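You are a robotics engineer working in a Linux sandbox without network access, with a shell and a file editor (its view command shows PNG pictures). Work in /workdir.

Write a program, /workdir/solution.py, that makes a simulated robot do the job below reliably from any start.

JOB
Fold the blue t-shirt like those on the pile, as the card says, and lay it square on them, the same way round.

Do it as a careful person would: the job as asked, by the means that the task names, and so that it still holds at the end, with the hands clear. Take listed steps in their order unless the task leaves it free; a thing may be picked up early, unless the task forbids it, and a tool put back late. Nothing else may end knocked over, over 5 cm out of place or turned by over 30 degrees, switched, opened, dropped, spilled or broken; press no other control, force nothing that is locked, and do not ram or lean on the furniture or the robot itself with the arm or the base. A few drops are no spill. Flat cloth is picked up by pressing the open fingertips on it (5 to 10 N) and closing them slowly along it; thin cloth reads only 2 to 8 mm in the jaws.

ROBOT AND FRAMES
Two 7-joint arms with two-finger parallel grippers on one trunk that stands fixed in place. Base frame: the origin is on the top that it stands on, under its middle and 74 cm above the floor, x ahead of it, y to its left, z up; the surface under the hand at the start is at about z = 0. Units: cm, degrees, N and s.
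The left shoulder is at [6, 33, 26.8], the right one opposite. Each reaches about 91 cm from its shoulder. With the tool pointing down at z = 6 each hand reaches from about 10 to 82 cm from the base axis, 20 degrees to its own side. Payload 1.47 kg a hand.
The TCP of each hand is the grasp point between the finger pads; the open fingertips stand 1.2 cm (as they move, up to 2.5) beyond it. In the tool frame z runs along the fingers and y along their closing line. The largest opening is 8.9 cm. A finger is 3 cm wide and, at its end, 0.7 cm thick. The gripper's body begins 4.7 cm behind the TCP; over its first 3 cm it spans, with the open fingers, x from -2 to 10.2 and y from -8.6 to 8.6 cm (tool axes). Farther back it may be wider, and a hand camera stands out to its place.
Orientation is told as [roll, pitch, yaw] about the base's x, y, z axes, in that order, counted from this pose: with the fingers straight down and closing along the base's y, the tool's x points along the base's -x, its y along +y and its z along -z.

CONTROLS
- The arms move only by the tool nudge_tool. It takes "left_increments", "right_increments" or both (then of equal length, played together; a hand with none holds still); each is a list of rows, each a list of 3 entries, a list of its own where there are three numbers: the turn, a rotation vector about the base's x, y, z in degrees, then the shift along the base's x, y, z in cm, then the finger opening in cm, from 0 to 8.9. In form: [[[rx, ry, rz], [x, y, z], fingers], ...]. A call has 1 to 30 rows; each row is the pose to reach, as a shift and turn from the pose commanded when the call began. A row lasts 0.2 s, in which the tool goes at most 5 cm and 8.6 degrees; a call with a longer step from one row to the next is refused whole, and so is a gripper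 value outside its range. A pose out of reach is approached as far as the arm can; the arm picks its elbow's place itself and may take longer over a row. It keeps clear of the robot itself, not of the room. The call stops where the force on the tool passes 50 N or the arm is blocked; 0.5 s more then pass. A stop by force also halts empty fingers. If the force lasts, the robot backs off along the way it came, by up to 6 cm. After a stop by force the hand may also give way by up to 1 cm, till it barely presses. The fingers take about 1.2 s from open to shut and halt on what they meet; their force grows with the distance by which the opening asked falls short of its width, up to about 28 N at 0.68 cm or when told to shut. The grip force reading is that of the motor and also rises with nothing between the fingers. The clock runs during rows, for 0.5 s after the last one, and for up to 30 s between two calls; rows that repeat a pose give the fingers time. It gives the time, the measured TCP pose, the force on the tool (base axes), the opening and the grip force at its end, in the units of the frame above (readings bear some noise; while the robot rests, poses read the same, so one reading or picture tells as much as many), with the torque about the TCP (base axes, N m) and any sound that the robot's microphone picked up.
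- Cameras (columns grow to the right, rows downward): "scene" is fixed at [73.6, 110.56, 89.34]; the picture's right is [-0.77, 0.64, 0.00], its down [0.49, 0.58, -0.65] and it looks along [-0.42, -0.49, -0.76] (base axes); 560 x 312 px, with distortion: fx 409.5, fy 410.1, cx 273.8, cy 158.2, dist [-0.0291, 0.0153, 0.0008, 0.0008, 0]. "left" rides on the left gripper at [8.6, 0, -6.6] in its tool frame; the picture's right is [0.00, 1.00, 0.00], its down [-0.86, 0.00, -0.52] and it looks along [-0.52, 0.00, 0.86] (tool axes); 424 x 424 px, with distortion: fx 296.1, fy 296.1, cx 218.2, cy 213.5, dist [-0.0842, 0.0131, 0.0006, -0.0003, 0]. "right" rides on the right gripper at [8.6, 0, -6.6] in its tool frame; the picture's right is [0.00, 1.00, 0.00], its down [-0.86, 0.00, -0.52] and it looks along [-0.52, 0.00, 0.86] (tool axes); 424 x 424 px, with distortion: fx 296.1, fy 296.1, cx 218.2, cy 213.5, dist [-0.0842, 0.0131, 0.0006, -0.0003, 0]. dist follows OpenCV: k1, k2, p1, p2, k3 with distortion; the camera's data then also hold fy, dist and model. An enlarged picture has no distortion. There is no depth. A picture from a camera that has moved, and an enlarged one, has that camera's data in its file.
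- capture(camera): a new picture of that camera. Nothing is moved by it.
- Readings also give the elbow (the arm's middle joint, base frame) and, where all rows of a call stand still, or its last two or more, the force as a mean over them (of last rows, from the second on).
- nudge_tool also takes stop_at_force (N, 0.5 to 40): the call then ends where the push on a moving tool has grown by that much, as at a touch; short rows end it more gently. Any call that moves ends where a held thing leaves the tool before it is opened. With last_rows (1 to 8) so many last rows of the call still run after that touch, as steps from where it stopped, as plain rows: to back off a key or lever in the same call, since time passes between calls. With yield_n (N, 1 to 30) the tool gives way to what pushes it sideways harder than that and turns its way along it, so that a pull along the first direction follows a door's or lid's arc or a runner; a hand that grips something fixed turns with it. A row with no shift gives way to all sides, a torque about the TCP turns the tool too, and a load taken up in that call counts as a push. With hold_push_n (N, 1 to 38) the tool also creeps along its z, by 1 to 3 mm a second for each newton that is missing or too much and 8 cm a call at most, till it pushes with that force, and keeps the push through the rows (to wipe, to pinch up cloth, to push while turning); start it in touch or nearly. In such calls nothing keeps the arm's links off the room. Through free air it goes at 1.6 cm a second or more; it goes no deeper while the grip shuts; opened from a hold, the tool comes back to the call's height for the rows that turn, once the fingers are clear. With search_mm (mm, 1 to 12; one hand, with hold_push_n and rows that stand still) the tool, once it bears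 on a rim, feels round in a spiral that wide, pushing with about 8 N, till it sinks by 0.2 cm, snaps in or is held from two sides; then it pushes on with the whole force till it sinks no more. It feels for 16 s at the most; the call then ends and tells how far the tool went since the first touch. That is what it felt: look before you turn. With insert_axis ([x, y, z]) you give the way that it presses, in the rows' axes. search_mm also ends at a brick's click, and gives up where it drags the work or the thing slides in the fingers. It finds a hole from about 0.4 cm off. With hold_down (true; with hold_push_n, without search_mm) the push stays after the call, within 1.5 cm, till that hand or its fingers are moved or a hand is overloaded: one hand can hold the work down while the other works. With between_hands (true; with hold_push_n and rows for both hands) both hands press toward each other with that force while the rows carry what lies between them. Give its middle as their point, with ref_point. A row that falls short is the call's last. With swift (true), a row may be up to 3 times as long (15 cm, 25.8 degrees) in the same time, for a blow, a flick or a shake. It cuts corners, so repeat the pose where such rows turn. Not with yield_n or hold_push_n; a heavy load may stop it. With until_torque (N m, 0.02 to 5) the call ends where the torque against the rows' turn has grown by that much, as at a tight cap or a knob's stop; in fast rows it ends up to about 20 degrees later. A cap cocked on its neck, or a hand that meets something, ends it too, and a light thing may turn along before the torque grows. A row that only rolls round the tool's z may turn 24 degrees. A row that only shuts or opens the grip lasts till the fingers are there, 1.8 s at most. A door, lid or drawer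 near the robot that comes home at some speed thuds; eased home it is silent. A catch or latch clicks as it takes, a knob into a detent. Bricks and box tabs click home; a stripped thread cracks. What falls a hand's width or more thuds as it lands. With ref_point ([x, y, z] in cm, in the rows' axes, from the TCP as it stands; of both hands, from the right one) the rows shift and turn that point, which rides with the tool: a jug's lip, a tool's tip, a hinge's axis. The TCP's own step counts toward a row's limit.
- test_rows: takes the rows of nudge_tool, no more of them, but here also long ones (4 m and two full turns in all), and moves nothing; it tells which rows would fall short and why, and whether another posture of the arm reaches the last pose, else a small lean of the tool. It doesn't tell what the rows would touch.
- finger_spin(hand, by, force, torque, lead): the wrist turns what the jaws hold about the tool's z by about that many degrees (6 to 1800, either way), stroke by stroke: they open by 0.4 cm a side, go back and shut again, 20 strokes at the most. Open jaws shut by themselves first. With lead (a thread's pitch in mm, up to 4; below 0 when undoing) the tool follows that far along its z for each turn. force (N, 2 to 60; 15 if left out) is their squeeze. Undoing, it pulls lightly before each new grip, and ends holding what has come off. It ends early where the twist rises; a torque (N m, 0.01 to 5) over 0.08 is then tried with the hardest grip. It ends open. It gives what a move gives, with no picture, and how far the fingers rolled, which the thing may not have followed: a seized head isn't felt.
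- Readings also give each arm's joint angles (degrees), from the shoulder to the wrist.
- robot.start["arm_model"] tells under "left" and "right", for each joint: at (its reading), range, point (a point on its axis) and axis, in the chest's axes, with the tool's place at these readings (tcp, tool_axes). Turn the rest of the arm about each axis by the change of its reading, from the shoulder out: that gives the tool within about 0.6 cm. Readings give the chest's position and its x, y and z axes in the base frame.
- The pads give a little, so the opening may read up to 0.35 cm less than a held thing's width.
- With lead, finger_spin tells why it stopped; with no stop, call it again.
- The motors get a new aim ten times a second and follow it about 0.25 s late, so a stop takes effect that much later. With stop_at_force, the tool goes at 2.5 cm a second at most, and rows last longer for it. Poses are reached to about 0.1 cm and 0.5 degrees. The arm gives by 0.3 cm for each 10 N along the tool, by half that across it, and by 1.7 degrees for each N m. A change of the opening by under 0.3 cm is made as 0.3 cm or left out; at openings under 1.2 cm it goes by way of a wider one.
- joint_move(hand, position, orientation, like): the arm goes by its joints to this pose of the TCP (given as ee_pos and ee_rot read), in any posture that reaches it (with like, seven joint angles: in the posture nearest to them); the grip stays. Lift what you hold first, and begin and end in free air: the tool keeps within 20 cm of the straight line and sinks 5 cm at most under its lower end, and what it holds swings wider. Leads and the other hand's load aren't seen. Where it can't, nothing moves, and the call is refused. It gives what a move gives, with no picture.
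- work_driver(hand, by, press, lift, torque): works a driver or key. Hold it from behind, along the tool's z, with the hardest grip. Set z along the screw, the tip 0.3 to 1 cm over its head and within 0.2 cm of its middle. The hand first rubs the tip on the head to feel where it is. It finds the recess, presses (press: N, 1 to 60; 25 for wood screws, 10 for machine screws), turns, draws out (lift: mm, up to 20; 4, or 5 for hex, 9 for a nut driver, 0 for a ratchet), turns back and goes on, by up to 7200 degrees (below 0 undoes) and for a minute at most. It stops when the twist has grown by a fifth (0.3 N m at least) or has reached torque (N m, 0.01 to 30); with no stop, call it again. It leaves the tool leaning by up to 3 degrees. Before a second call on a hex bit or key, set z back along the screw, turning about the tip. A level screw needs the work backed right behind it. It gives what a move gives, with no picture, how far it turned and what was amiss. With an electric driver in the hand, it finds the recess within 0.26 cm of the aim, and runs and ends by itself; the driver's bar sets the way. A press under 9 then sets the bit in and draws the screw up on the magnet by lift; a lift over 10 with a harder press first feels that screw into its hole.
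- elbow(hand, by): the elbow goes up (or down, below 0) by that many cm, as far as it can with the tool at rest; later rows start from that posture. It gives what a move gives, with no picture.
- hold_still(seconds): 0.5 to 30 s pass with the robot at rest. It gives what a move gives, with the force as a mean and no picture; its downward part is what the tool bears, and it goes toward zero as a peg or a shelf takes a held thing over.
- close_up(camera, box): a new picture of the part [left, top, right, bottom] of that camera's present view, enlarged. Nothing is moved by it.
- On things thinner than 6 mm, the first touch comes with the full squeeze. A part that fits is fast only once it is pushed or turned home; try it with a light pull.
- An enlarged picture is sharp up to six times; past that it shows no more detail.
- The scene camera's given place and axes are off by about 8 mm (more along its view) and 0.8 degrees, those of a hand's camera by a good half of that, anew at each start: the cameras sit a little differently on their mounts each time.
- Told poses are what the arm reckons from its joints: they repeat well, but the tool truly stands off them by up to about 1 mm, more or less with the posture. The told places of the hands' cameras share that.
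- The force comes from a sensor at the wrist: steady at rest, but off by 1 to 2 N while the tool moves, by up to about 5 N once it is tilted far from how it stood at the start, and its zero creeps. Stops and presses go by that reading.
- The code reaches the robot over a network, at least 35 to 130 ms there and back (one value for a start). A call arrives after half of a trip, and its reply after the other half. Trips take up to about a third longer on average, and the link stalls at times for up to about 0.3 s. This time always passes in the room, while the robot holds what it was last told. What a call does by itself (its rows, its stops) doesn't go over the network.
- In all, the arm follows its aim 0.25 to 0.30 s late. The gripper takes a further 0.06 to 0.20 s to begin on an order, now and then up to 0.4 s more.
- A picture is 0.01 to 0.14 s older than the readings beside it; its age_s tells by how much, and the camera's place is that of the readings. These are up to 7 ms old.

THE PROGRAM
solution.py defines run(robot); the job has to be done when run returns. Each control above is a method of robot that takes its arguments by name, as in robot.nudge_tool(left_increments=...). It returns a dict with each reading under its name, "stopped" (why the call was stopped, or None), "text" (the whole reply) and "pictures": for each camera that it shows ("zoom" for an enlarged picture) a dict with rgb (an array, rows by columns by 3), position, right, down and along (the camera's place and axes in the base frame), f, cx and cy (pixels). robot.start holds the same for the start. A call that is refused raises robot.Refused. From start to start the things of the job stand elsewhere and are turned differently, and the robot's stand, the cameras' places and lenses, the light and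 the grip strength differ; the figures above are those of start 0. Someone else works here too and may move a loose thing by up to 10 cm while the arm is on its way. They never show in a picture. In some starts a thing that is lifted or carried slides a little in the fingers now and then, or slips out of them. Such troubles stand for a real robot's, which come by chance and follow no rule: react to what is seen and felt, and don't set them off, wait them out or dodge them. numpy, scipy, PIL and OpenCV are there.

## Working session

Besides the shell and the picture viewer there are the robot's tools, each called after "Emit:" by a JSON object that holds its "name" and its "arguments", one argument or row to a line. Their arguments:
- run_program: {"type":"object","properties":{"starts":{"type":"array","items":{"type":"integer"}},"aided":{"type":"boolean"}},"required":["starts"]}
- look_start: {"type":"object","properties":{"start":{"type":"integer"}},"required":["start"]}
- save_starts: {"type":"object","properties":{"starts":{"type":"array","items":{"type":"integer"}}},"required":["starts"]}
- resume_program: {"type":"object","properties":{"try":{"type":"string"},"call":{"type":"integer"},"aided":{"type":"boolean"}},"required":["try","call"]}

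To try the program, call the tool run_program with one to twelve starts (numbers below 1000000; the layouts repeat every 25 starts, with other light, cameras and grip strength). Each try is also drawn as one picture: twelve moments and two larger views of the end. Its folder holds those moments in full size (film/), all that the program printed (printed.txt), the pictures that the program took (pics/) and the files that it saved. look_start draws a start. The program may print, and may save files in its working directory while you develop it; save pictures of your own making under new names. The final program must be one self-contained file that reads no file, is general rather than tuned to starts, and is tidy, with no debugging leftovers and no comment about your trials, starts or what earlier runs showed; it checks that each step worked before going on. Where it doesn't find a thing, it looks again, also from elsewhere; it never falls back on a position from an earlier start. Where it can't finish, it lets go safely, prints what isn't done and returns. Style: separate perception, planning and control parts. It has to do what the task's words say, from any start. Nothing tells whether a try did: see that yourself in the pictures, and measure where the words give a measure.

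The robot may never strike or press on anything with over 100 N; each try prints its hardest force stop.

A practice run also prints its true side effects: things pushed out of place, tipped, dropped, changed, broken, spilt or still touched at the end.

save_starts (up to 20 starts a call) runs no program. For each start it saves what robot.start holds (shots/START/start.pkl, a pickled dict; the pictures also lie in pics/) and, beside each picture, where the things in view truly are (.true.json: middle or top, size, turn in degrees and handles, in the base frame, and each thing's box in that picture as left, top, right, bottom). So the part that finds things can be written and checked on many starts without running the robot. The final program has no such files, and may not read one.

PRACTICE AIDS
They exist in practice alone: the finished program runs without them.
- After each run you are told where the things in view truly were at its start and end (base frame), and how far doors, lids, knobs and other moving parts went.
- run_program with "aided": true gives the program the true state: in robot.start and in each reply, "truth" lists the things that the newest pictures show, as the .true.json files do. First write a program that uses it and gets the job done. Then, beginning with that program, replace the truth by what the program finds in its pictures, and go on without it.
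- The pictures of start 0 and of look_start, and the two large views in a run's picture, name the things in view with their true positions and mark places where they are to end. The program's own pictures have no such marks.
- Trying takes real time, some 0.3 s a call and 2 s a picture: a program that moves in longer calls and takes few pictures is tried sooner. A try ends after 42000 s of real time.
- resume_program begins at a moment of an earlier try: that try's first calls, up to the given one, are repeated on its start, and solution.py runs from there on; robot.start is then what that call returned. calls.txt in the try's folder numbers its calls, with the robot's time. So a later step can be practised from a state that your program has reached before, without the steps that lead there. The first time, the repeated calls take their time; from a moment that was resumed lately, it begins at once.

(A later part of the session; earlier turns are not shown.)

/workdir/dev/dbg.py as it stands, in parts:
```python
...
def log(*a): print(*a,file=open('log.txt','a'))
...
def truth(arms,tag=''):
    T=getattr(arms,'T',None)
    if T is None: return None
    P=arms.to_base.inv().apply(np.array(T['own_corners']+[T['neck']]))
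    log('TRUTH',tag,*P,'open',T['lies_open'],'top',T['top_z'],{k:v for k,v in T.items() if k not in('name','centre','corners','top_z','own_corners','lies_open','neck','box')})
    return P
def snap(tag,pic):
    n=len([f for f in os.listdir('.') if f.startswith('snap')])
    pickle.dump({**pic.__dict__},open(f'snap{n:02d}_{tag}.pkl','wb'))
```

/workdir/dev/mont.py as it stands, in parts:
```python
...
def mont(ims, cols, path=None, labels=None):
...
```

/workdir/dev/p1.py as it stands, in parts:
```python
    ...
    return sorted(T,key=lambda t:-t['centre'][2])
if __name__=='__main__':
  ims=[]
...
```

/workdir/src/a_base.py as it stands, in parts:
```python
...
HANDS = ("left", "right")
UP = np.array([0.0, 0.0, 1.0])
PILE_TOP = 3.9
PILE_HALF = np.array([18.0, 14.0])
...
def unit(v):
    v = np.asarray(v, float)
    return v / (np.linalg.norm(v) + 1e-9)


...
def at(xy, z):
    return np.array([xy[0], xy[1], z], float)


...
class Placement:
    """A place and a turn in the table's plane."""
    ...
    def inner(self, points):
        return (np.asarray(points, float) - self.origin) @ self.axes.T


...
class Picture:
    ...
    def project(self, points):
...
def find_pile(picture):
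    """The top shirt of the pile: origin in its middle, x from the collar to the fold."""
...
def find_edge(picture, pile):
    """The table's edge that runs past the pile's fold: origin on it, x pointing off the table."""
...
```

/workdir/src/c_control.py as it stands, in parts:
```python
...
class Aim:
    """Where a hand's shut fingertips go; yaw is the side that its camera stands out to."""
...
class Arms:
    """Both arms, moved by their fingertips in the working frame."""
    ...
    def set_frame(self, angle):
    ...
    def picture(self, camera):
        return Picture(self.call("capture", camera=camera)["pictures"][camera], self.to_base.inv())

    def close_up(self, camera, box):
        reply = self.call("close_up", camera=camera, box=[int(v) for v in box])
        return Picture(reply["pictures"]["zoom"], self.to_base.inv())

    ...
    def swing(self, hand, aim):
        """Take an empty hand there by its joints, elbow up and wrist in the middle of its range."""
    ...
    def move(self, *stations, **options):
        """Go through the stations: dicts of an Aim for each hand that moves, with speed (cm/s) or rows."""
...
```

```bash
cd /workdir; cat >> dev/dbg.py <<'E'
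RESUME=None
def ckpt(job,tag):
    a=job.arms
    def enc(o):
        if isinstance(o,(Aim,Placement,Picture)): return ('@'+type(o).__name__,dict(o.__dict__))
        if isinstance(o,dict): return {k:enc(v) for k,v in o.items()}
        if isinstance(o,list): return [enc(v) for v in o]
        if type(o).__name__ in globals() and hasattr(o,'__dict__'): return ('@'+type(o).__name__,enc(o.__dict__))
        return o
    d=dict(angle=a.angle,aims=a.aims,job={k:v for k,v in job.__dict__.items() if k!='arms'},tag=tag,n=a.n)
    pickle.dump(enc(d),open(f'ck_{a.n:03d}_{tag}.pkl','wb')); log('CKPT',tag,a.n)
def restore(job):
    import base64,zlib
    def dec(o):
        if isinstance(o,tuple) and len(o)==2 and isinstance(o[0],str) and o[0][0]=='@':
            x=object.__new__(globals()[o[0][1:]]); x.__dict__.update(dec(o[1])); return x
        if isinstance(o,dict): return {k:dec(v) for k,v in o.items()}
        if isinstance(o,list): return [dec(v) for v in o]
        return o
    d=dec(pickle.loads(zlib.decompress(base64.b64decode(RESUME))))
    job.arms.set_frame(d['angle']); job.arms.aims=d['aims']; job.__dict__.update(d['job']); job.arms.n=d['n']
    return d['tag']
E
cat > dev/mk.sh <<'E'
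#!/bin/bash
# mk.sh exp.py [checkpoint.pkl]
cd /workdir
cat src/a_base.py src/c_control.py dev/dbg.py ${PRE:-} $1 > solution.py
if [ -n "$2" ]; then python -c "
import base64,zlib,sys
print('RESUME='+repr(base64.b64encode(zlib.compress(open('$2','rb').read())).decode()))" >> solution.py; fi
python -c "import ast;ast.parse(open('solution.py').read())"; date
E
chmod +x dev/mk.sh
cat > dev/job0.py <<'E'
class Job:
    def __init__(s,robot): s.arms=Arms(robot)
    def survey(s):
        a=s.arms
        a.swing('right',Aim([32,-40,35],0,8.9,0))
        a.swing('left',Aim([37,40,58],15,8.9,31))
        pic=a.picture('left'); pile=find_pile(pic); edge=find_edge(pic,pile)
        F=Placement([0,0],edge.angle); a.set_frame(edge.angle)
        s.Xe=F.inner(edge.origin)[0]; s.pile=Placement(F.inner(pile.origin),pile.angle-edge.angle); s.Yp=s.pile.origin[1]-14.5
        s.Y0=6 if edge.angle<-20 else s.Yp-68
        log('site',edge.angle,s.Xe,s.pile.origin,s.pile.angle,s.Y0)
    def floor(s,xy):
        return PILE_TOP if (abs(s.pile.inner(xy[:2]))<PILE_HALF+1.5).all() else 0.
    def park(s):
        a=s.arms
        return Aim(a.to_base.inv().apply([36,-42,35]),45,8.9,0)
    def top(s,tag,park=True):
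        a=s.arms
        st={'left':Aim([s.Xe-20,s.Y0+36,58],0,8.9,18)}
        if park: st['right']=s.park()
        a.move(st)
        p=a.picture('left'); snap(tag,p)
        for c in (at(s.pile.origin,3),[s.Xe-20,s.Y0+18,0]):
            u=np.clip(p.project(c),110,314); snap(tag+'z',a.close_up('left',[*(u-110),*(u+110)]))
        return truth(a,tag)
    def pinch(s,spots,opening=3.5,force=4):
        a=s.arms
        a.move({h:Aim(at(p,16),y,opening,0) for h,(p,y) in spots.items()},{h:Aim(at(p,s.floor(p)+1.5)) for h,(p,y) in spots.items()})
        for h,(p,y) in spots.items():
            a.move({h:Aim(at(p,-0.3)),'speed':2.5},stop_at_force=force)
        a.move({h:Aim(a.aims[h].tip-0.08*UP) for h in spots},{h:Aim(opening=0) for h in spots})
    def release(s,hands):
        a=s.arms
        a.move({h:Aim(opening=3.5) for h in hands},{h:Aim(a.aims[h].tip+12*UP) for h in hands})
E
cat > dev/e4.py <<'E'
def run(robot):
    j=Job(robot); a=j.arms; j.survey(); Xe,Y0,Yp=j.Xe,j.Y0,j.Yp
    P=j.top('ref')
    k=complex(*(P[3]-P[2])[:2])/(16+9.1j); k/=abs(k)
    first=(42.4+16.8j) if (a.angle<-20 and Yp<55) else (22.5+5.2j)
    z=(first-(27.2+8.9j))*k+complex(*P[2][:2]); tip=np.array([z.real,z.imag])
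    for rnd in range(2):
        a.move({'left':Aim([Xe-24,Yp+18,42],75,8.9,15)})
        j.pinch({'right':(tip,90)})
        a.move({'right':Aim(at(tip,20))},{'right':Aim([Xe-20,Yp-10,80])},{'right':Aim([Xe-17,Yp-38,50]),'speed':18})
        snap('tail',a.picture('left')); P=truth(a,'tail'); a.picture('scene')
        held=np.argmax(P[:4,2]); i=np.argmax(P[:4,1]-3*P[:4,2]); log('held',held,'tail',i)
        t=P[i,:2]+1.5*unit(a.tip('right')[:2]-P[i,:2])
        j.pinch({'left':(t,75)})
        ckpt(j,'diag')
        span=74 if np.linalg.norm(P[held]-a.tip('right'))<5 else 54
        a.move({'left':Aim(at(t,20))},{'left':Aim([Xe-4,Y0-2+span,52],90),'right':Aim([Xe-4,Y0-2,52],90)})
        a.move({'left':Aim([Xe-4,Y0-2+span+12,52],90),'speed':2.5},stop_at_force=1.5)
        a.picture('scene'); a.picture('left'); truth(a,'taut')
        yl=a.tip('left')[1]-1
        a.move({'left':Aim([Xe-40,yl,24]),'right':Aim([max(Xe-40,8),Y0-2,24])},{'left':Aim([Xe-36,yl,7]),'right':Aim([max(Xe-36,14),Y0,4])})
        j.release(HANDS)
        P=j.top('diag')
        if i>1: return
        opp=int(np.argmax(P[2:4,0]))+2
        log('next',opp)
        tip=P[opp,:2]+[-1.5,0]
        if i==0: break
    ckpt(j,'diaglaid')
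    t=P[i,:2]+[0.5,-1.5]
    j.pinch({'left':(t,90),'right':(tip,90)})
    a.move({'left':Aim(at(t,25)),'right':Aim(at(tip,35))},{'left':Aim([Xe-15,Y0+45,60]),'right':Aim([Xe-5,Y0-5,73])},{'left':Aim([Xe+5,Y0+42,60]),'right':Aim([Xe+12,Y0-9,73])})
    a.picture('scene'); truth(a,'hang')
    a.move({'left':Aim([Xe+7,Y0+61,35]),'right':Aim([Xe+7,Y0+9,47])},{'left':Aim([Xe-40,Y0+61,20]),'right':Aim([Xe-40,Y0+9,32])})
    a.picture('scene'); snap('hold',a.picture('left')); truth(a,'drag')
    a.move({'left':Aim([Xe-40,Y0+61,12]),'right':Aim([Xe-40,Y0+9,22])},{'left':Aim([Xe-32,Y0+61,6]),'right':Aim([Xe-20,Y0+9,3])})
    j.release(HANDS)
    P=j.top('side'); ckpt(j,'side')
E
PRE=dev/job0.py dev/mk.sh dev/e4.py
```

```text
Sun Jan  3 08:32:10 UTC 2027
```

Emit:
{"name": "run_program", "arguments": {
  "starts": [0,6,10,13,19,23],
  "aided": true
}}

```text
start 0: the program ran to its end; ended at 96 s after 43 calls; force stops 0; side effects: none; picture: runs/008_start0/film.png
truly, at the start (base frame, cm): blue t-shirt middle [33.4, 38.8, 4.3], its own corners (two of the hem, then the upper outer ends) [[37.2, 39.0, 0.3], [40.5, 34.8, 0.2], [27.5, 32.5, 0.1], [27.4, 50.9, 0.1]], the middle of its top edge [33.6, 39.3, 0.9], 13% lying open; folded blue t-shirt middle [39.8, 71.0, 2.9], turned 85.0 degrees; folded blue t-shirt middle [38.2, 72.4, 0.9], turned 83.0 degrees
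truly, at the end (base frame, cm): blue t-shirt middle [37.5, 17.3, 0.6], its own corners (two of the hem, then the upper outer ends) [[30.5, 50.8, 0.8], [44.7, 53.2, 0.2], [63.8, 5.5, -5.5], [44.5, -2.9, 1.7]], the middle of its top edge [35.1, -12.3, 0.2], 62% lying open

start 6: the program ran to its end; ended at 58 s after 28 calls; force stops 0; side effects: none; picture: runs/008_start6/film.png
truly, at the start (base frame, cm): blue t-shirt middle [23.1, 7.8, 4.3], its own corners (two of the hem, then the upper outer ends) [[25.6, 5.0, 0.3], [24.2, -0.2, 0.2], [14.4, 8.7, 0.1], [29.0, 20.0, 0.1]], the middle of its top edge [23.6, 8.0, 0.9], 13% lying open; folded blue t-shirt middle [51.2, 28.9, 2.9], turned 48.0 degrees; folded blue t-shirt middle [50.3, 30.4, 0.9], turned 45.0 degrees; folding card middle [26.0, 57.7, 10.7], turned 49.0 degrees
truly, at the end (base frame, cm): blue t-shirt middle [73.7, 46.1, 2.1], its own corners (two of the hem, then the upper outer ends) [[78.6, 27.7, 1.3], [81.3, 49.7, 0.2], [65.7, 66.4, 0.2], [82.8, 27.2, -10.1]], the middle of its top edge [78.9, 52.3, 3.4], 22% lying open

start 10: the program ran to its end; ended at 64 s after 28 calls; force stops 0; side effects: esd tee on the floor; picture: runs/008_start10/film.png
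truly, at the start (base frame, cm): blue t-shirt middle [23.8, 4.9, 4.3], its own corners (two of the hem, then the upper outer ends) [[26.2, 2.0, 0.3], [24.8, -3.2, 0.2], [15.1, 5.9, 0.1], [29.9, 16.9, 0.1]], the middle of its top edge [24.3, 5.0, 0.9], 13% lying open; folded blue t-shirt middle [51.8, 23.5, 2.9], turned 46.0 degrees; folded blue t-shirt middle [51.0, 25.2, 0.9], turned 43.0 degrees; folding card middle [33.1, 51.6, 10.7], turned 50.0 degrees
truly, at the end (base frame, cm): blue t-shirt middle [92.2, 24.4, -70.4], its own corners (two of the hem, then the upper outer ends) [[85.4, 27.0, -73.9], [93.3, 31.9, -73.9], [96.9, 16.2, -72.3], [81.0, 21.5, -73.9]], the middle of its top edge [98.6, 21.4, -73.3], 12% lying open

start 13: the program ran to its end; ended at 138 s after 63 calls; force stops 0; side effects: none; picture: runs/008_start13/film.png
truly, at the start (base frame, cm): blue t-shirt middle [23.1, 12.2, 4.3], its own corners (two of the hem, then the upper outer ends) [[26.0, 9.7, 0.2], [25.2, 4.4, 0.2], [14.4, 12.1, 0.1], [27.7, 24.9, 0.1]], the middle of its top edge [23.7, 12.4, 0.9], 13% lying open; folding card middle [32.1, 62.2, 10.7], turned 40.0 degrees; folded blue t-shirt middle [55.2, 37.7, 2.9], turned 51.0 degrees; folded blue t-shirt middle [54.0, 38.9, 0.9], turned 48.0 degrees
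truly, at the end (base frame, cm): blue t-shirt middle [32.0, 16.7, 2.0], its own corners (two of the hem, then the upper outer ends) [[68.0, 28.1, 4.7], [49.0, 28.2, 4.5], [22.3, -2.5, 2.0], [21.1, 3.9, 0.1]], the middle of its top edge [13.5, 3.2, 0.2], 43% lying open

start 19: the program ran to its end; ended at 89 s after 43 calls; force stops 0; side effects: none; picture: runs/008_start19/film.png
truly, at the start (base frame, cm): blue t-shirt middle [36.5, 19.7, 4.3], its own corners (two of the hem, then the upper outer ends) [[39.0, 16.9, 0.3], [37.6, 11.7, 0.2], [27.9, 20.6, 0.1], [42.5, 31.8, 0.1]], the middle of its top edge [37.1, 19.9, 0.9], 13% lying open; folded blue t-shirt middle [68.3, 51.5, 2.9], turned 47.0 degrees; folded blue t-shirt middle [67.4, 53.2, 0.9], turned 44.0 degrees; folding card middle [47.3, 79.3, 10.7], turned 46.0 degrees
truly, at the end (base frame, cm): blue t-shirt middle [30.6, 18.5, 1.1], its own corners (two of the hem, then the upper outer ends) [[52.4, 43.9, 0.2], [54.0, 36.7, 0.2], [25.0, -4.0, 0.1], [22.6, 0.4, 2.7]], the middle of its top edge [15.2, 0.5, 0.2], 41% lying open

start 23: the program ran to its end; ended at 61 s after 28 calls; force stops 0; side effects: none; picture: runs/008_start23/film.png
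truly, at the start (base frame, cm): blue t-shirt middle [34.0, 16.5, 4.3], its own corners (two of the hem, then the upper outer ends) [[37.5, 17.9, 0.3], [42.0, 15.0, 0.2], [30.4, 8.5, 0.1], [24.4, 26.0, 0.1]], the middle of its top edge [34.0, 17.0, 0.9], 13% lying open; folded blue t-shirt middle [34.7, 48.0, 2.9], turned 94.0 degrees; folded blue t-shirt middle [33.0, 48.3, 0.9], turned 92.0 degrees
truly, at the end (base frame, cm): blue t-shirt middle [22.7, -11.1, 1.5], its own corners (two of the hem, then the upper outer ends) [[45.2, 5.1, 0.3], [34.5, -36.1, 0.2], [20.9, -36.1, 0.7], [20.9, 23.3, 0.9]], the middle of its top edge [11.4, -7.5, 0.3], 42% lying open
```

```bash
cd /workdir; grep -v -E 'capture|close_up' runs/008_start10/log.txt | cut -c1-290
```

```text
#1 joint real 2 t=3.6 | r [ 32. -40.  35.] F[0.2 0.3 0.4] o8.88 q[19, -43, -20, 125, -13, 95, 3] 
#2 joint real 2 t=7.2 | l [37. 40. 58.] F[0.3 0.3 0.3] o8.88 q[-11, -36, 0, 94, -1, 92, 3] 
site -72.53730715233752 23.79062191945308 [-7.2 56.1] 28.225832120611393 6
#4 nudge real 2 t=11.1 | l [ 3.8 42.  58. ] F[-0.4 -0.2  0.4] o8.88 q[17, 0, 7, 55, 14, 111, -40] | r [50.9 21.7 35. ] F[-0.5  0.3  0.1] o8.88 q[12, -33, -19, 121, -11, 91, 23] 
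TRUTH ref [ 6.  25.6  0.3] [10.5 22.7  0.2] [-1.1 16.2  0.1] [-7.1 33.6  0.1] [ 2.5 24.7  0.9] open 0.13 top 11.4 {}
#8 nudge real 1 t=14.2 | l [-0.2 59.6 41.9] F[ 0.2 -0.1  0.4] o8.88 q[11, 0, 7, 85, -5, 80, 21] 
#9 nudge real 6 t=18.4 | r [-6.2 32.6  1.5] F[-1.   0.4  0.4] o3.48 q[46, 29, 18, 111, -14, 40, 57] 
#10 nudge real 17 t=19.9 | r [-6.1 32.6  0.4] F[-0.  -0.1  1.5] o3.48 q[46, 31, 18, 111, -14, 39, 56] stopped in row 4 (right hand): the force on the tool changed by as much as was asked; the commanded pose now l
#11 nudge real 75 t=25.7 | r [-6.1 32.5  0.4] F[-0.   0.2  3.1] o0.41 q[46, 30, 18, 112, -15, 38, 57] 
#12 nudge real 75 t=32.3 | r [ 5.8 14.  61.2] F[ 0.1 -0.1 -0.8] o0.37 q[37, -10, 24, 55, 9, 121, 50] 
#13 nudge real 22 t=34.2 | r [ 6.9  3.5 49.8] F[-0.5  0.6 -0.3] o0.37 q[39, -26, 17, 90, 29, 123, 51] 
TRUTH tail [ 1.6 12.   4.3] [ 6.9 21.   0.2] [ 2.3 24.6  0.4] [ 6.8  3.7 48.8] [16.6  6.6 15.6] open 0.15 top 51.2 {}
held 3 tail 2
#16 nudge real 38 t=37.9 | l [ 2.6 23.1  1.5] F[-0.4  0.1  0.1] o3.48 q[23, -3, 37, 157, 3, 25, 59] 
#17 nudge real 17 t=39.4 | l [ 2.6 23.3  0.3] F[-0.3  0.2  2. ] o3.48 q[22, 0, 37, 157, 1, 22, 60] stopped in row 4 (left hand): the force on the tool changed by as much as was asked; the commanded pose now li
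#18 nudge real 22 t=41.2 | l [ 2.7 23.2  0.3] F[ 0.3 -0.2  3. ] o0.41 q[22, 0, 37, 157, 0, 22, 62] 
CKPT diag 18
#19 nudge real 77 t=47.1 | l [19.7 78.  51.9] F[-0.8 -0.1 -1.5] o0.37 q[12, 30, 14, 54, -12, 38, 43] | r [19.8  4.  52. ] F[-0.6  0.4  0. ] o0.0 q[40, -33, 7, 88, 13, 136, 38] stopped in row 26 (right hand): the held thing left the tool; the commanded pose is now the measured one
#20 nudge real 51 t=52.6 | l [19.8 89.9 52. ] F[-0.5  0.3 -1.2] o0.37 q[13, 59, 9, 26, -15, 11, 40] 
TRUTH taut [ 18.8  85.4 -27.9] [17.9 95.3 -4. ] [19.3 90.7 52.9] [ 22.1  80.4 -16.1] [25.5 94.1 18.2] open 0.06 top 53.5 {}
#23 nudge real 48 t=57.4 | l [-12.3  89.    7. ] F[ 0.8  0.6 -0.2] o0.37 q[-9, 58, 10, 53, -10, 56, 17] | r [14.1  5.9  4. ] F[-0.3  0.4  0. ] o0.0 q[38, -29, 37, 168, 35, 51, 27] 
#24 nudge real 20 t=59.5 | l [-12.2  88.8  18.9] F[-0.1 -0.2  0.1] o3.44 q[-10, 48, 13, 54, -11, 61, 18] | r [14.   6.1 16. ] F[-0.5  0.2 -0.2] o3.48 q[40, -53, 24, 161, 28, 78, 28] 
#25 nudge real 10 t=63.9 | l [ 3.9 42.1 58.1] F[-0.4 -0.1 -0.3] o8.88 q[-6, 1, 32, 53, 13, 112, -40] | r [50.8 21.7 35. ] F[-0.3  0.3 -0.1] o8.88 q[7, -32, -16, 121, -8, 90, 20] 
TRUTH diag [ -0.1  89.6 -73.9] [ -2.4  98.6 -73.9] [ 13.6  97.3 -72.3] [  3.8  83.7 -73.9] [  9.2 100.5 -73.3] open 0.12 top -62.8 {}
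```

```bash
cd /workdir; for i in 0 6 13 19 23; do echo == $i; grep -E 'site|TRUTH|held|next|left the|reach|REFUSED' runs/008_start$i/log.txt | grep -v 'TRUTH ref'| sed 's/q\[[^]]*\]//g' | cut -c1-190; done
cat > dev/sn.py <<'E'
import sys,glob,pickle; sys.path[:0]=['/workdir/dev','/workdir/src']
from a_base import *; from mont import mont
def load(f):
    p=object.__new__(Picture); p.__dict__.update(pickle.load(open(f,'rb'))); return p
def bgr(p): return np.ascontiguousarray(p.rgb[...,::-1])
if __name__=='__main__':
    fs=[f for g in sys.argv[2:] for f in sorted(glob.glob(g))]
    mont([bgr(load(f)) if f.endswith('pkl') else cv2.imread(f) for f in fs],int(sys.argv[1]),'/workdir/v/a.png',[f.split('start')[-1].replace('snap','').replace('pics/','')[:-4] for f in fs])
E
python dev/sn.py 4 'runs/008_start0/snap*[!z].pkl' 'runs/008_start13/snap*[!z].pkl' 'runs/008_start19/snap*[!zf].pkl'
```

```text
== 0
site 0.2915878102673348 62.26449085411202 [40.4 70.4] -5.41146980825328 -12.146717208203341
#12 nudge real 100 t=27.0 | r [39.7 42.3 69.1] F[ 1.9 -2.1 -2.6] o0.53   right hand out of reach, approached as far as the arm can: row 23 (row 23: the arm is stretched; short by 2.9 cm and 
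TRUTH tail [40.3 39.9  0.4] [37.5 20.7 14.9] [40.5 23.6 43.5] [49.4 30.5  0.1] [38.1 29.2 22.4] open 0.08 top 52.7 {}
held 2 tail 0
TRUTH taut [58.1 50.1 52.9] [54.9 22.3 34.1] [ 58.5 -13.1  41.9] [60.4 27.7 12.2] [58.3 19.7 47.4] open 0.15 top 54.0 {}
TRUTH diag [28.6 50.   1.8] [15.3 22.4  0.4] [ 22.  -13.5   0.1] [47.6 27.8  1.5] [26.1 20.1  5. ] open 0.28 top 5.7 {}
next 3
TRUTH hang [65.8 31.4 61.6] [62.  27.5 19.8] [ 74.  -16.4   4.8] [ 74.4 -21.   73. ] [ 66.4 -23.2  38.5] open 0.13 top 74.1 {}
TRUTH drag [22.2 50.3 22.2] [45.  52.9  0.2] [63.1  5.1 -5.7] [22.3 -3.  31.7] [ 34.5 -11.4   1.7] open 0.6 top 33.1 {}
TRUTH side [30.8 50.6  0.8] [45.  53.   0.2] [63.8  5.2 -5.5] [44.5 -3.1  1.7] [ 35.  -12.5   0.2] open 0.62 top 4.6 {}
== 6
site -45.24346007728169 36.0281705728658 [14.8 56.7] 2.5847921040328785 6
TRUTH tail [20.  14.3  2.9] [10.5 19.4  0.1] [17.3 23.3  0.1] [19.1  5.7 49.3] [28.6  3.8 15.3] open 0.13 top 51.3 {}
held 3 tail 2
#19 nudge real 81 t=42.9 | l [31.9 78.1 51.7] F[-0.4  0.4  0. ] o0.45  | r [32.1  4.  51.9] F[ 0.1 -0.5 -0.2] o0.0  stopped in row 21 (right hand): the held thing left the tool; the commande
TRUTH taut [36.2 74.8  1.3] [34.7 96.3  6.8] [33.2 97.7 50.3] [38.8 73.5 -7.7] [34.5 92.8 21.5] open 0.09 top 54.3 {}
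TRUTH diag [35.7 75.3  1.3] [22.  92.7  0.2] [-0.9 93.4  0.2] [ 39.   77.9 -10.1] [18.4 92.9  3.4] open 0.22 top 8.0 {}
== 13
site -45.5350919541797 36.771420075891314 [12.  66.5] 5.792960198257681 6
#12 nudge real 75 t=33.5 | r [18.9 22.4 58.8] F[ 0.3 -0.1  0.2] o0.0  stopped in row 30 (right hand): the held thing left the tool; the commanded pose is now the measured one
TRUTH tail [19.6 26.7  0.1] [ 6.8 37.6  0.1] [24.5 30.   0.1] [11.2 19.6  6. ] [14.6 16.   1.3] open 0.15 top 14.5 {}
held 3 tail 1
TRUTH taut [29.4 74.5 14.6] [33.6 72.1 50.3] [30.1 73.3  7.6] [32.2 42.5  0.3] [37.6 68.6 -4.5] open 0.15 top 55.1 {}
TRUTH diag [18.9 72.7  4.1] [ 2.  70.9  6.2] [29.5 74.3  0.4] [32.7 42.2  0.3] [ 37.5  70.1 -10.6] open 0.3 top 11.1 {}
next 3
TRUTH tail [18.2 20.1  0.5] [11.4 46.8  0.4] [23.3 28.   0.1] [19.9 14.1 49.8] [15.7 12.3 14. ] open 0.18 top 51.2 {}
held 3 tail 1
TRUTH taut [30.5 47.7 16.6] [33.2 85.  40.3] [33.6 64.1 15.2] [32.8  4.2 51.8] [33.5 29.4 23.7] open 0.11 top 53.2 {}
TRUTH diag [14.4 50.5  0.2] [-2.5 78.7  3.7] [20.8 63.9  4.1] [15.3  8.3  1. ] [12.2 29.9  0.2] open 0.38 top 8.2 {}
next 2
#53 nudge real 58 t=124.1 | l [18.9 53.9 55.7] F[ 0.  -2.   0.3] o0.53  | r [30.2  9.6 67.6] F[-0.2  1.8 -1. ] o0.4   right hand out of reach, approached as far as the arm can: row 22 (row 2
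TRUTH hang [21.1 56.8 15.2] [19.5 55.1 54.6] [30.3 10.  67.2] [28.2 16.9  0.1] [26.6  2.7 33.1] open 0.1 top 68.6 {}
TRUTH drag [28.4 67.9  4.4] [-3.8 67.1 17.9] [-2.8 15.8 31.5] [11.8 18.4  0.1] [ 5.5 13.6  0.5] open 0.47 top 33.3 {}
TRUTH side [27.6 68.2  4.7] [14.2 54.7  4.5] [17.4 14.2  2. ] [12.  17.8  0.1] [ 7.2 11.9  0.2] open 0.43 top 7.2 {}
== 19
site -45.26847693006814 35.532267612583496 [10.6 85.3] 0.9845791436174309 6
#12 nudge real 95 t=28.1 | r [14.9 58.6 76. ] F[ 0.1 -1.6  1.8] o0.64   right hand out of reach, approached as far as the arm can: row 29 (row 29: the arm is stretched; short by 4.3 cm and 1
TRUTH tail [13.3 48.6  0.2] [14.7 29.6 10. ] [16.3 31.2 39.3] [23.7 40.3  0.1] [13.1 36.8 17.9] open 0.1 top 50.6 {}
held 2 tail 0
TRUTH taut [31.4 67.6 52.3] [28.6 43.8 41.2] [31.2  5.3 41.3] [32.7 45.4 10.3] [33.2 38.1 46. ] open 0.15 top 53.8 {}
TRUTH diag [-1.4 67.4  0.6] [-0.1 42.6  1.3] [10.5  5.6  0.1] [20.9 45.8  2.3] [ 6.2 38.5  6.1] open 0.24 top 6.3 {}
next 3
#33 nudge real 51 t=76.8 | l [17.4 53.1 54.9] F[ 0.1 -0.7 -0.3] o0.44  | r [28.7  8.3 66.6] F[-0.1  0.6 -0.6] o0.44   right hand out of reach, approached as far as the arm can: row 20 (row 2
TRUTH hang [17.4 54.5 55.3] [16.8 54.5 13.4] [30.4  8.3  0.4] [28.8  8.6 66.6] [32.8  7.4 31.7] open 0.11 top 67.6 {}
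TRUTH drag [-4.6 68.5 20.4] [11.9 64.2  0.2] [20.4 14.8  0.1] [-4.2 15.5 31.8] [ 9.7 10.9  0.9] open 0.41 top 32.8 {}
TRUTH side [ 5.7 68.1  0.2] [11.9 64.2  0.2] [20.4 14.9  0.1] [15.6 16.3  2.7] [10.3 11.2  0.2] open 0.41 top 4.5 {}
== 23
site 0.3829584529667862 56.605387556118394 [34.9 47.4] 4.188664806970259 -35.11311631701594
TRUTH tail [37.4  1.7  0.2] [41.4 -8.3 13.2] [41.8 -6.4 42.1] [40.8 11.1  0.1] [28.5 -5.2 21. ] open 0.08 top 52.7 {}
held 2 tail 3
TRUTH taut [52.8  5.2  7.5] [ 54.5 -35.5  14.6] [ 54.8 -37.   43.2] [52.7 22.8 51.4] [50.8 -8.8 33.1] open 0.1 top 54.9 {}
TRUTH diag [45.2  4.8  0.3] [ 34.3 -36.3   0.2] [ 20.7 -36.2   0.7] [21.1 23.2  0.9] [11.3 -7.6  0.3] open 0.42 top 7.7 {}
```

View /workdir/v/a.png

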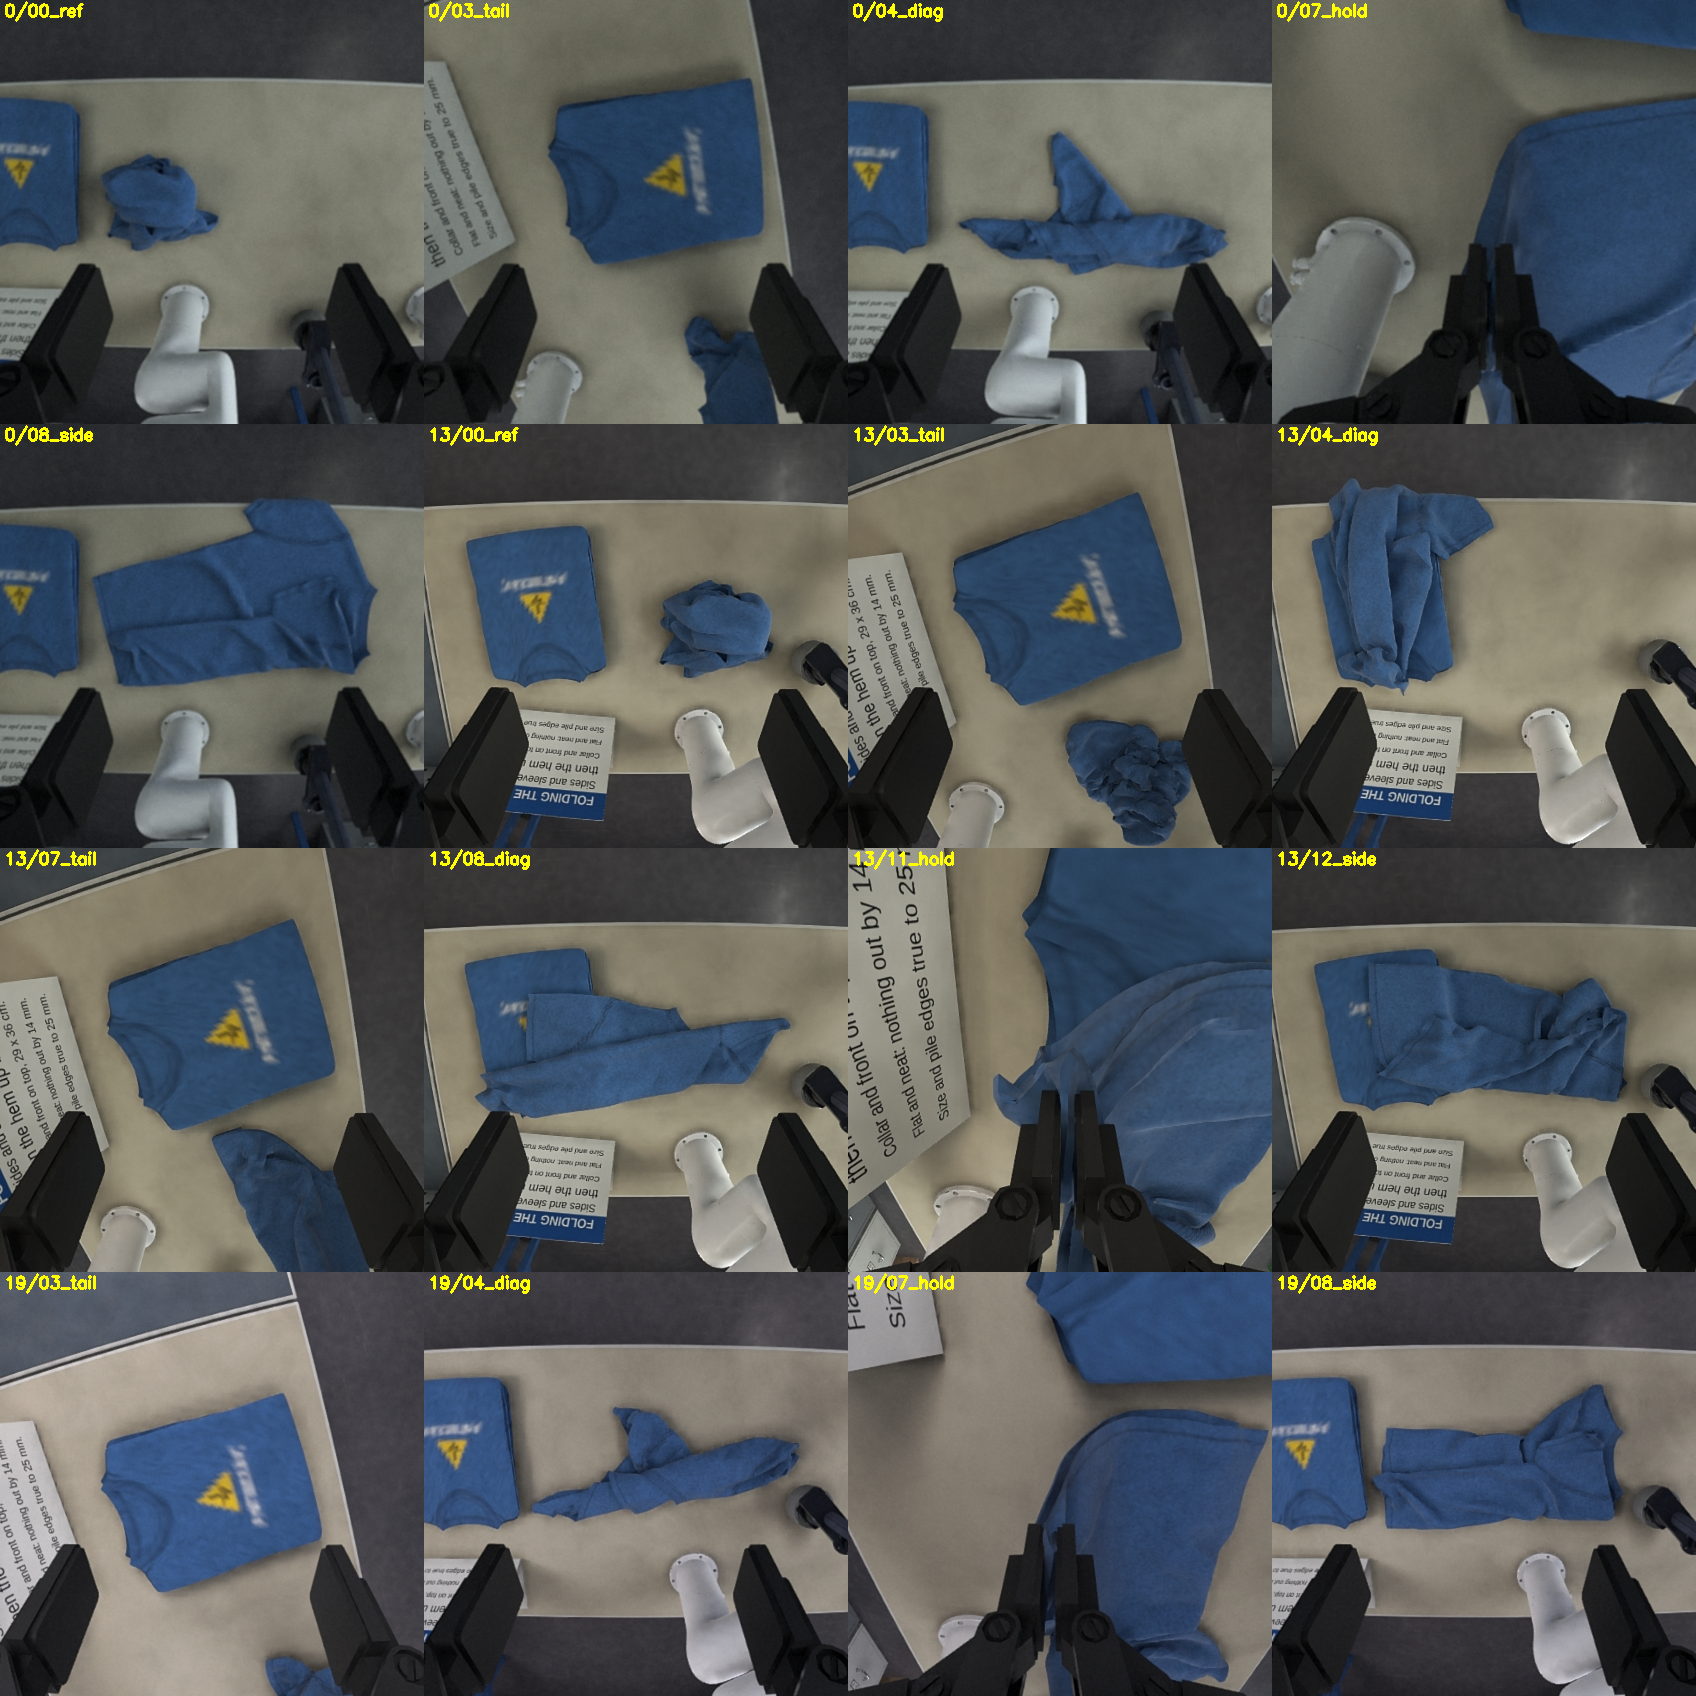

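```bash
cd /workdir && ls && wc -l src/* dev/*.py && cat dev/mk.sh
```

```text
dev
pics
runs
shots
solution.py
src
start0
v
  189 src/a_base.py
  165 src/c_control.py
   52 dev/dbg.py
   12 dev/e1.py
   11 dev/e2.py
   30 dev/e3.py
   38 dev/e4.py
   37 dev/geo.py
   34 dev/job0.py
   88 dev/lib0.py
   12 dev/mont.py
   17 dev/p1.py
    8 dev/sn.py
    7 dev/t1.py
  700 total
#!/bin/bash
# mk.sh exp.py [checkpoint.pkl]
cd /workdir
cat src/a_base.py src/c_control.py dev/dbg.py ${PRE:-} $1 > solution.py
if [ -n "$2" ]; then python -c "
import base64,zlib,sys
print('RESUME='+repr(base64.b64encode(zlib.compress(open('$2','rb').read())).decode()))" >> solution.py; fi
python -c "import ast;ast.parse(open('solution.py').read())"; date
```

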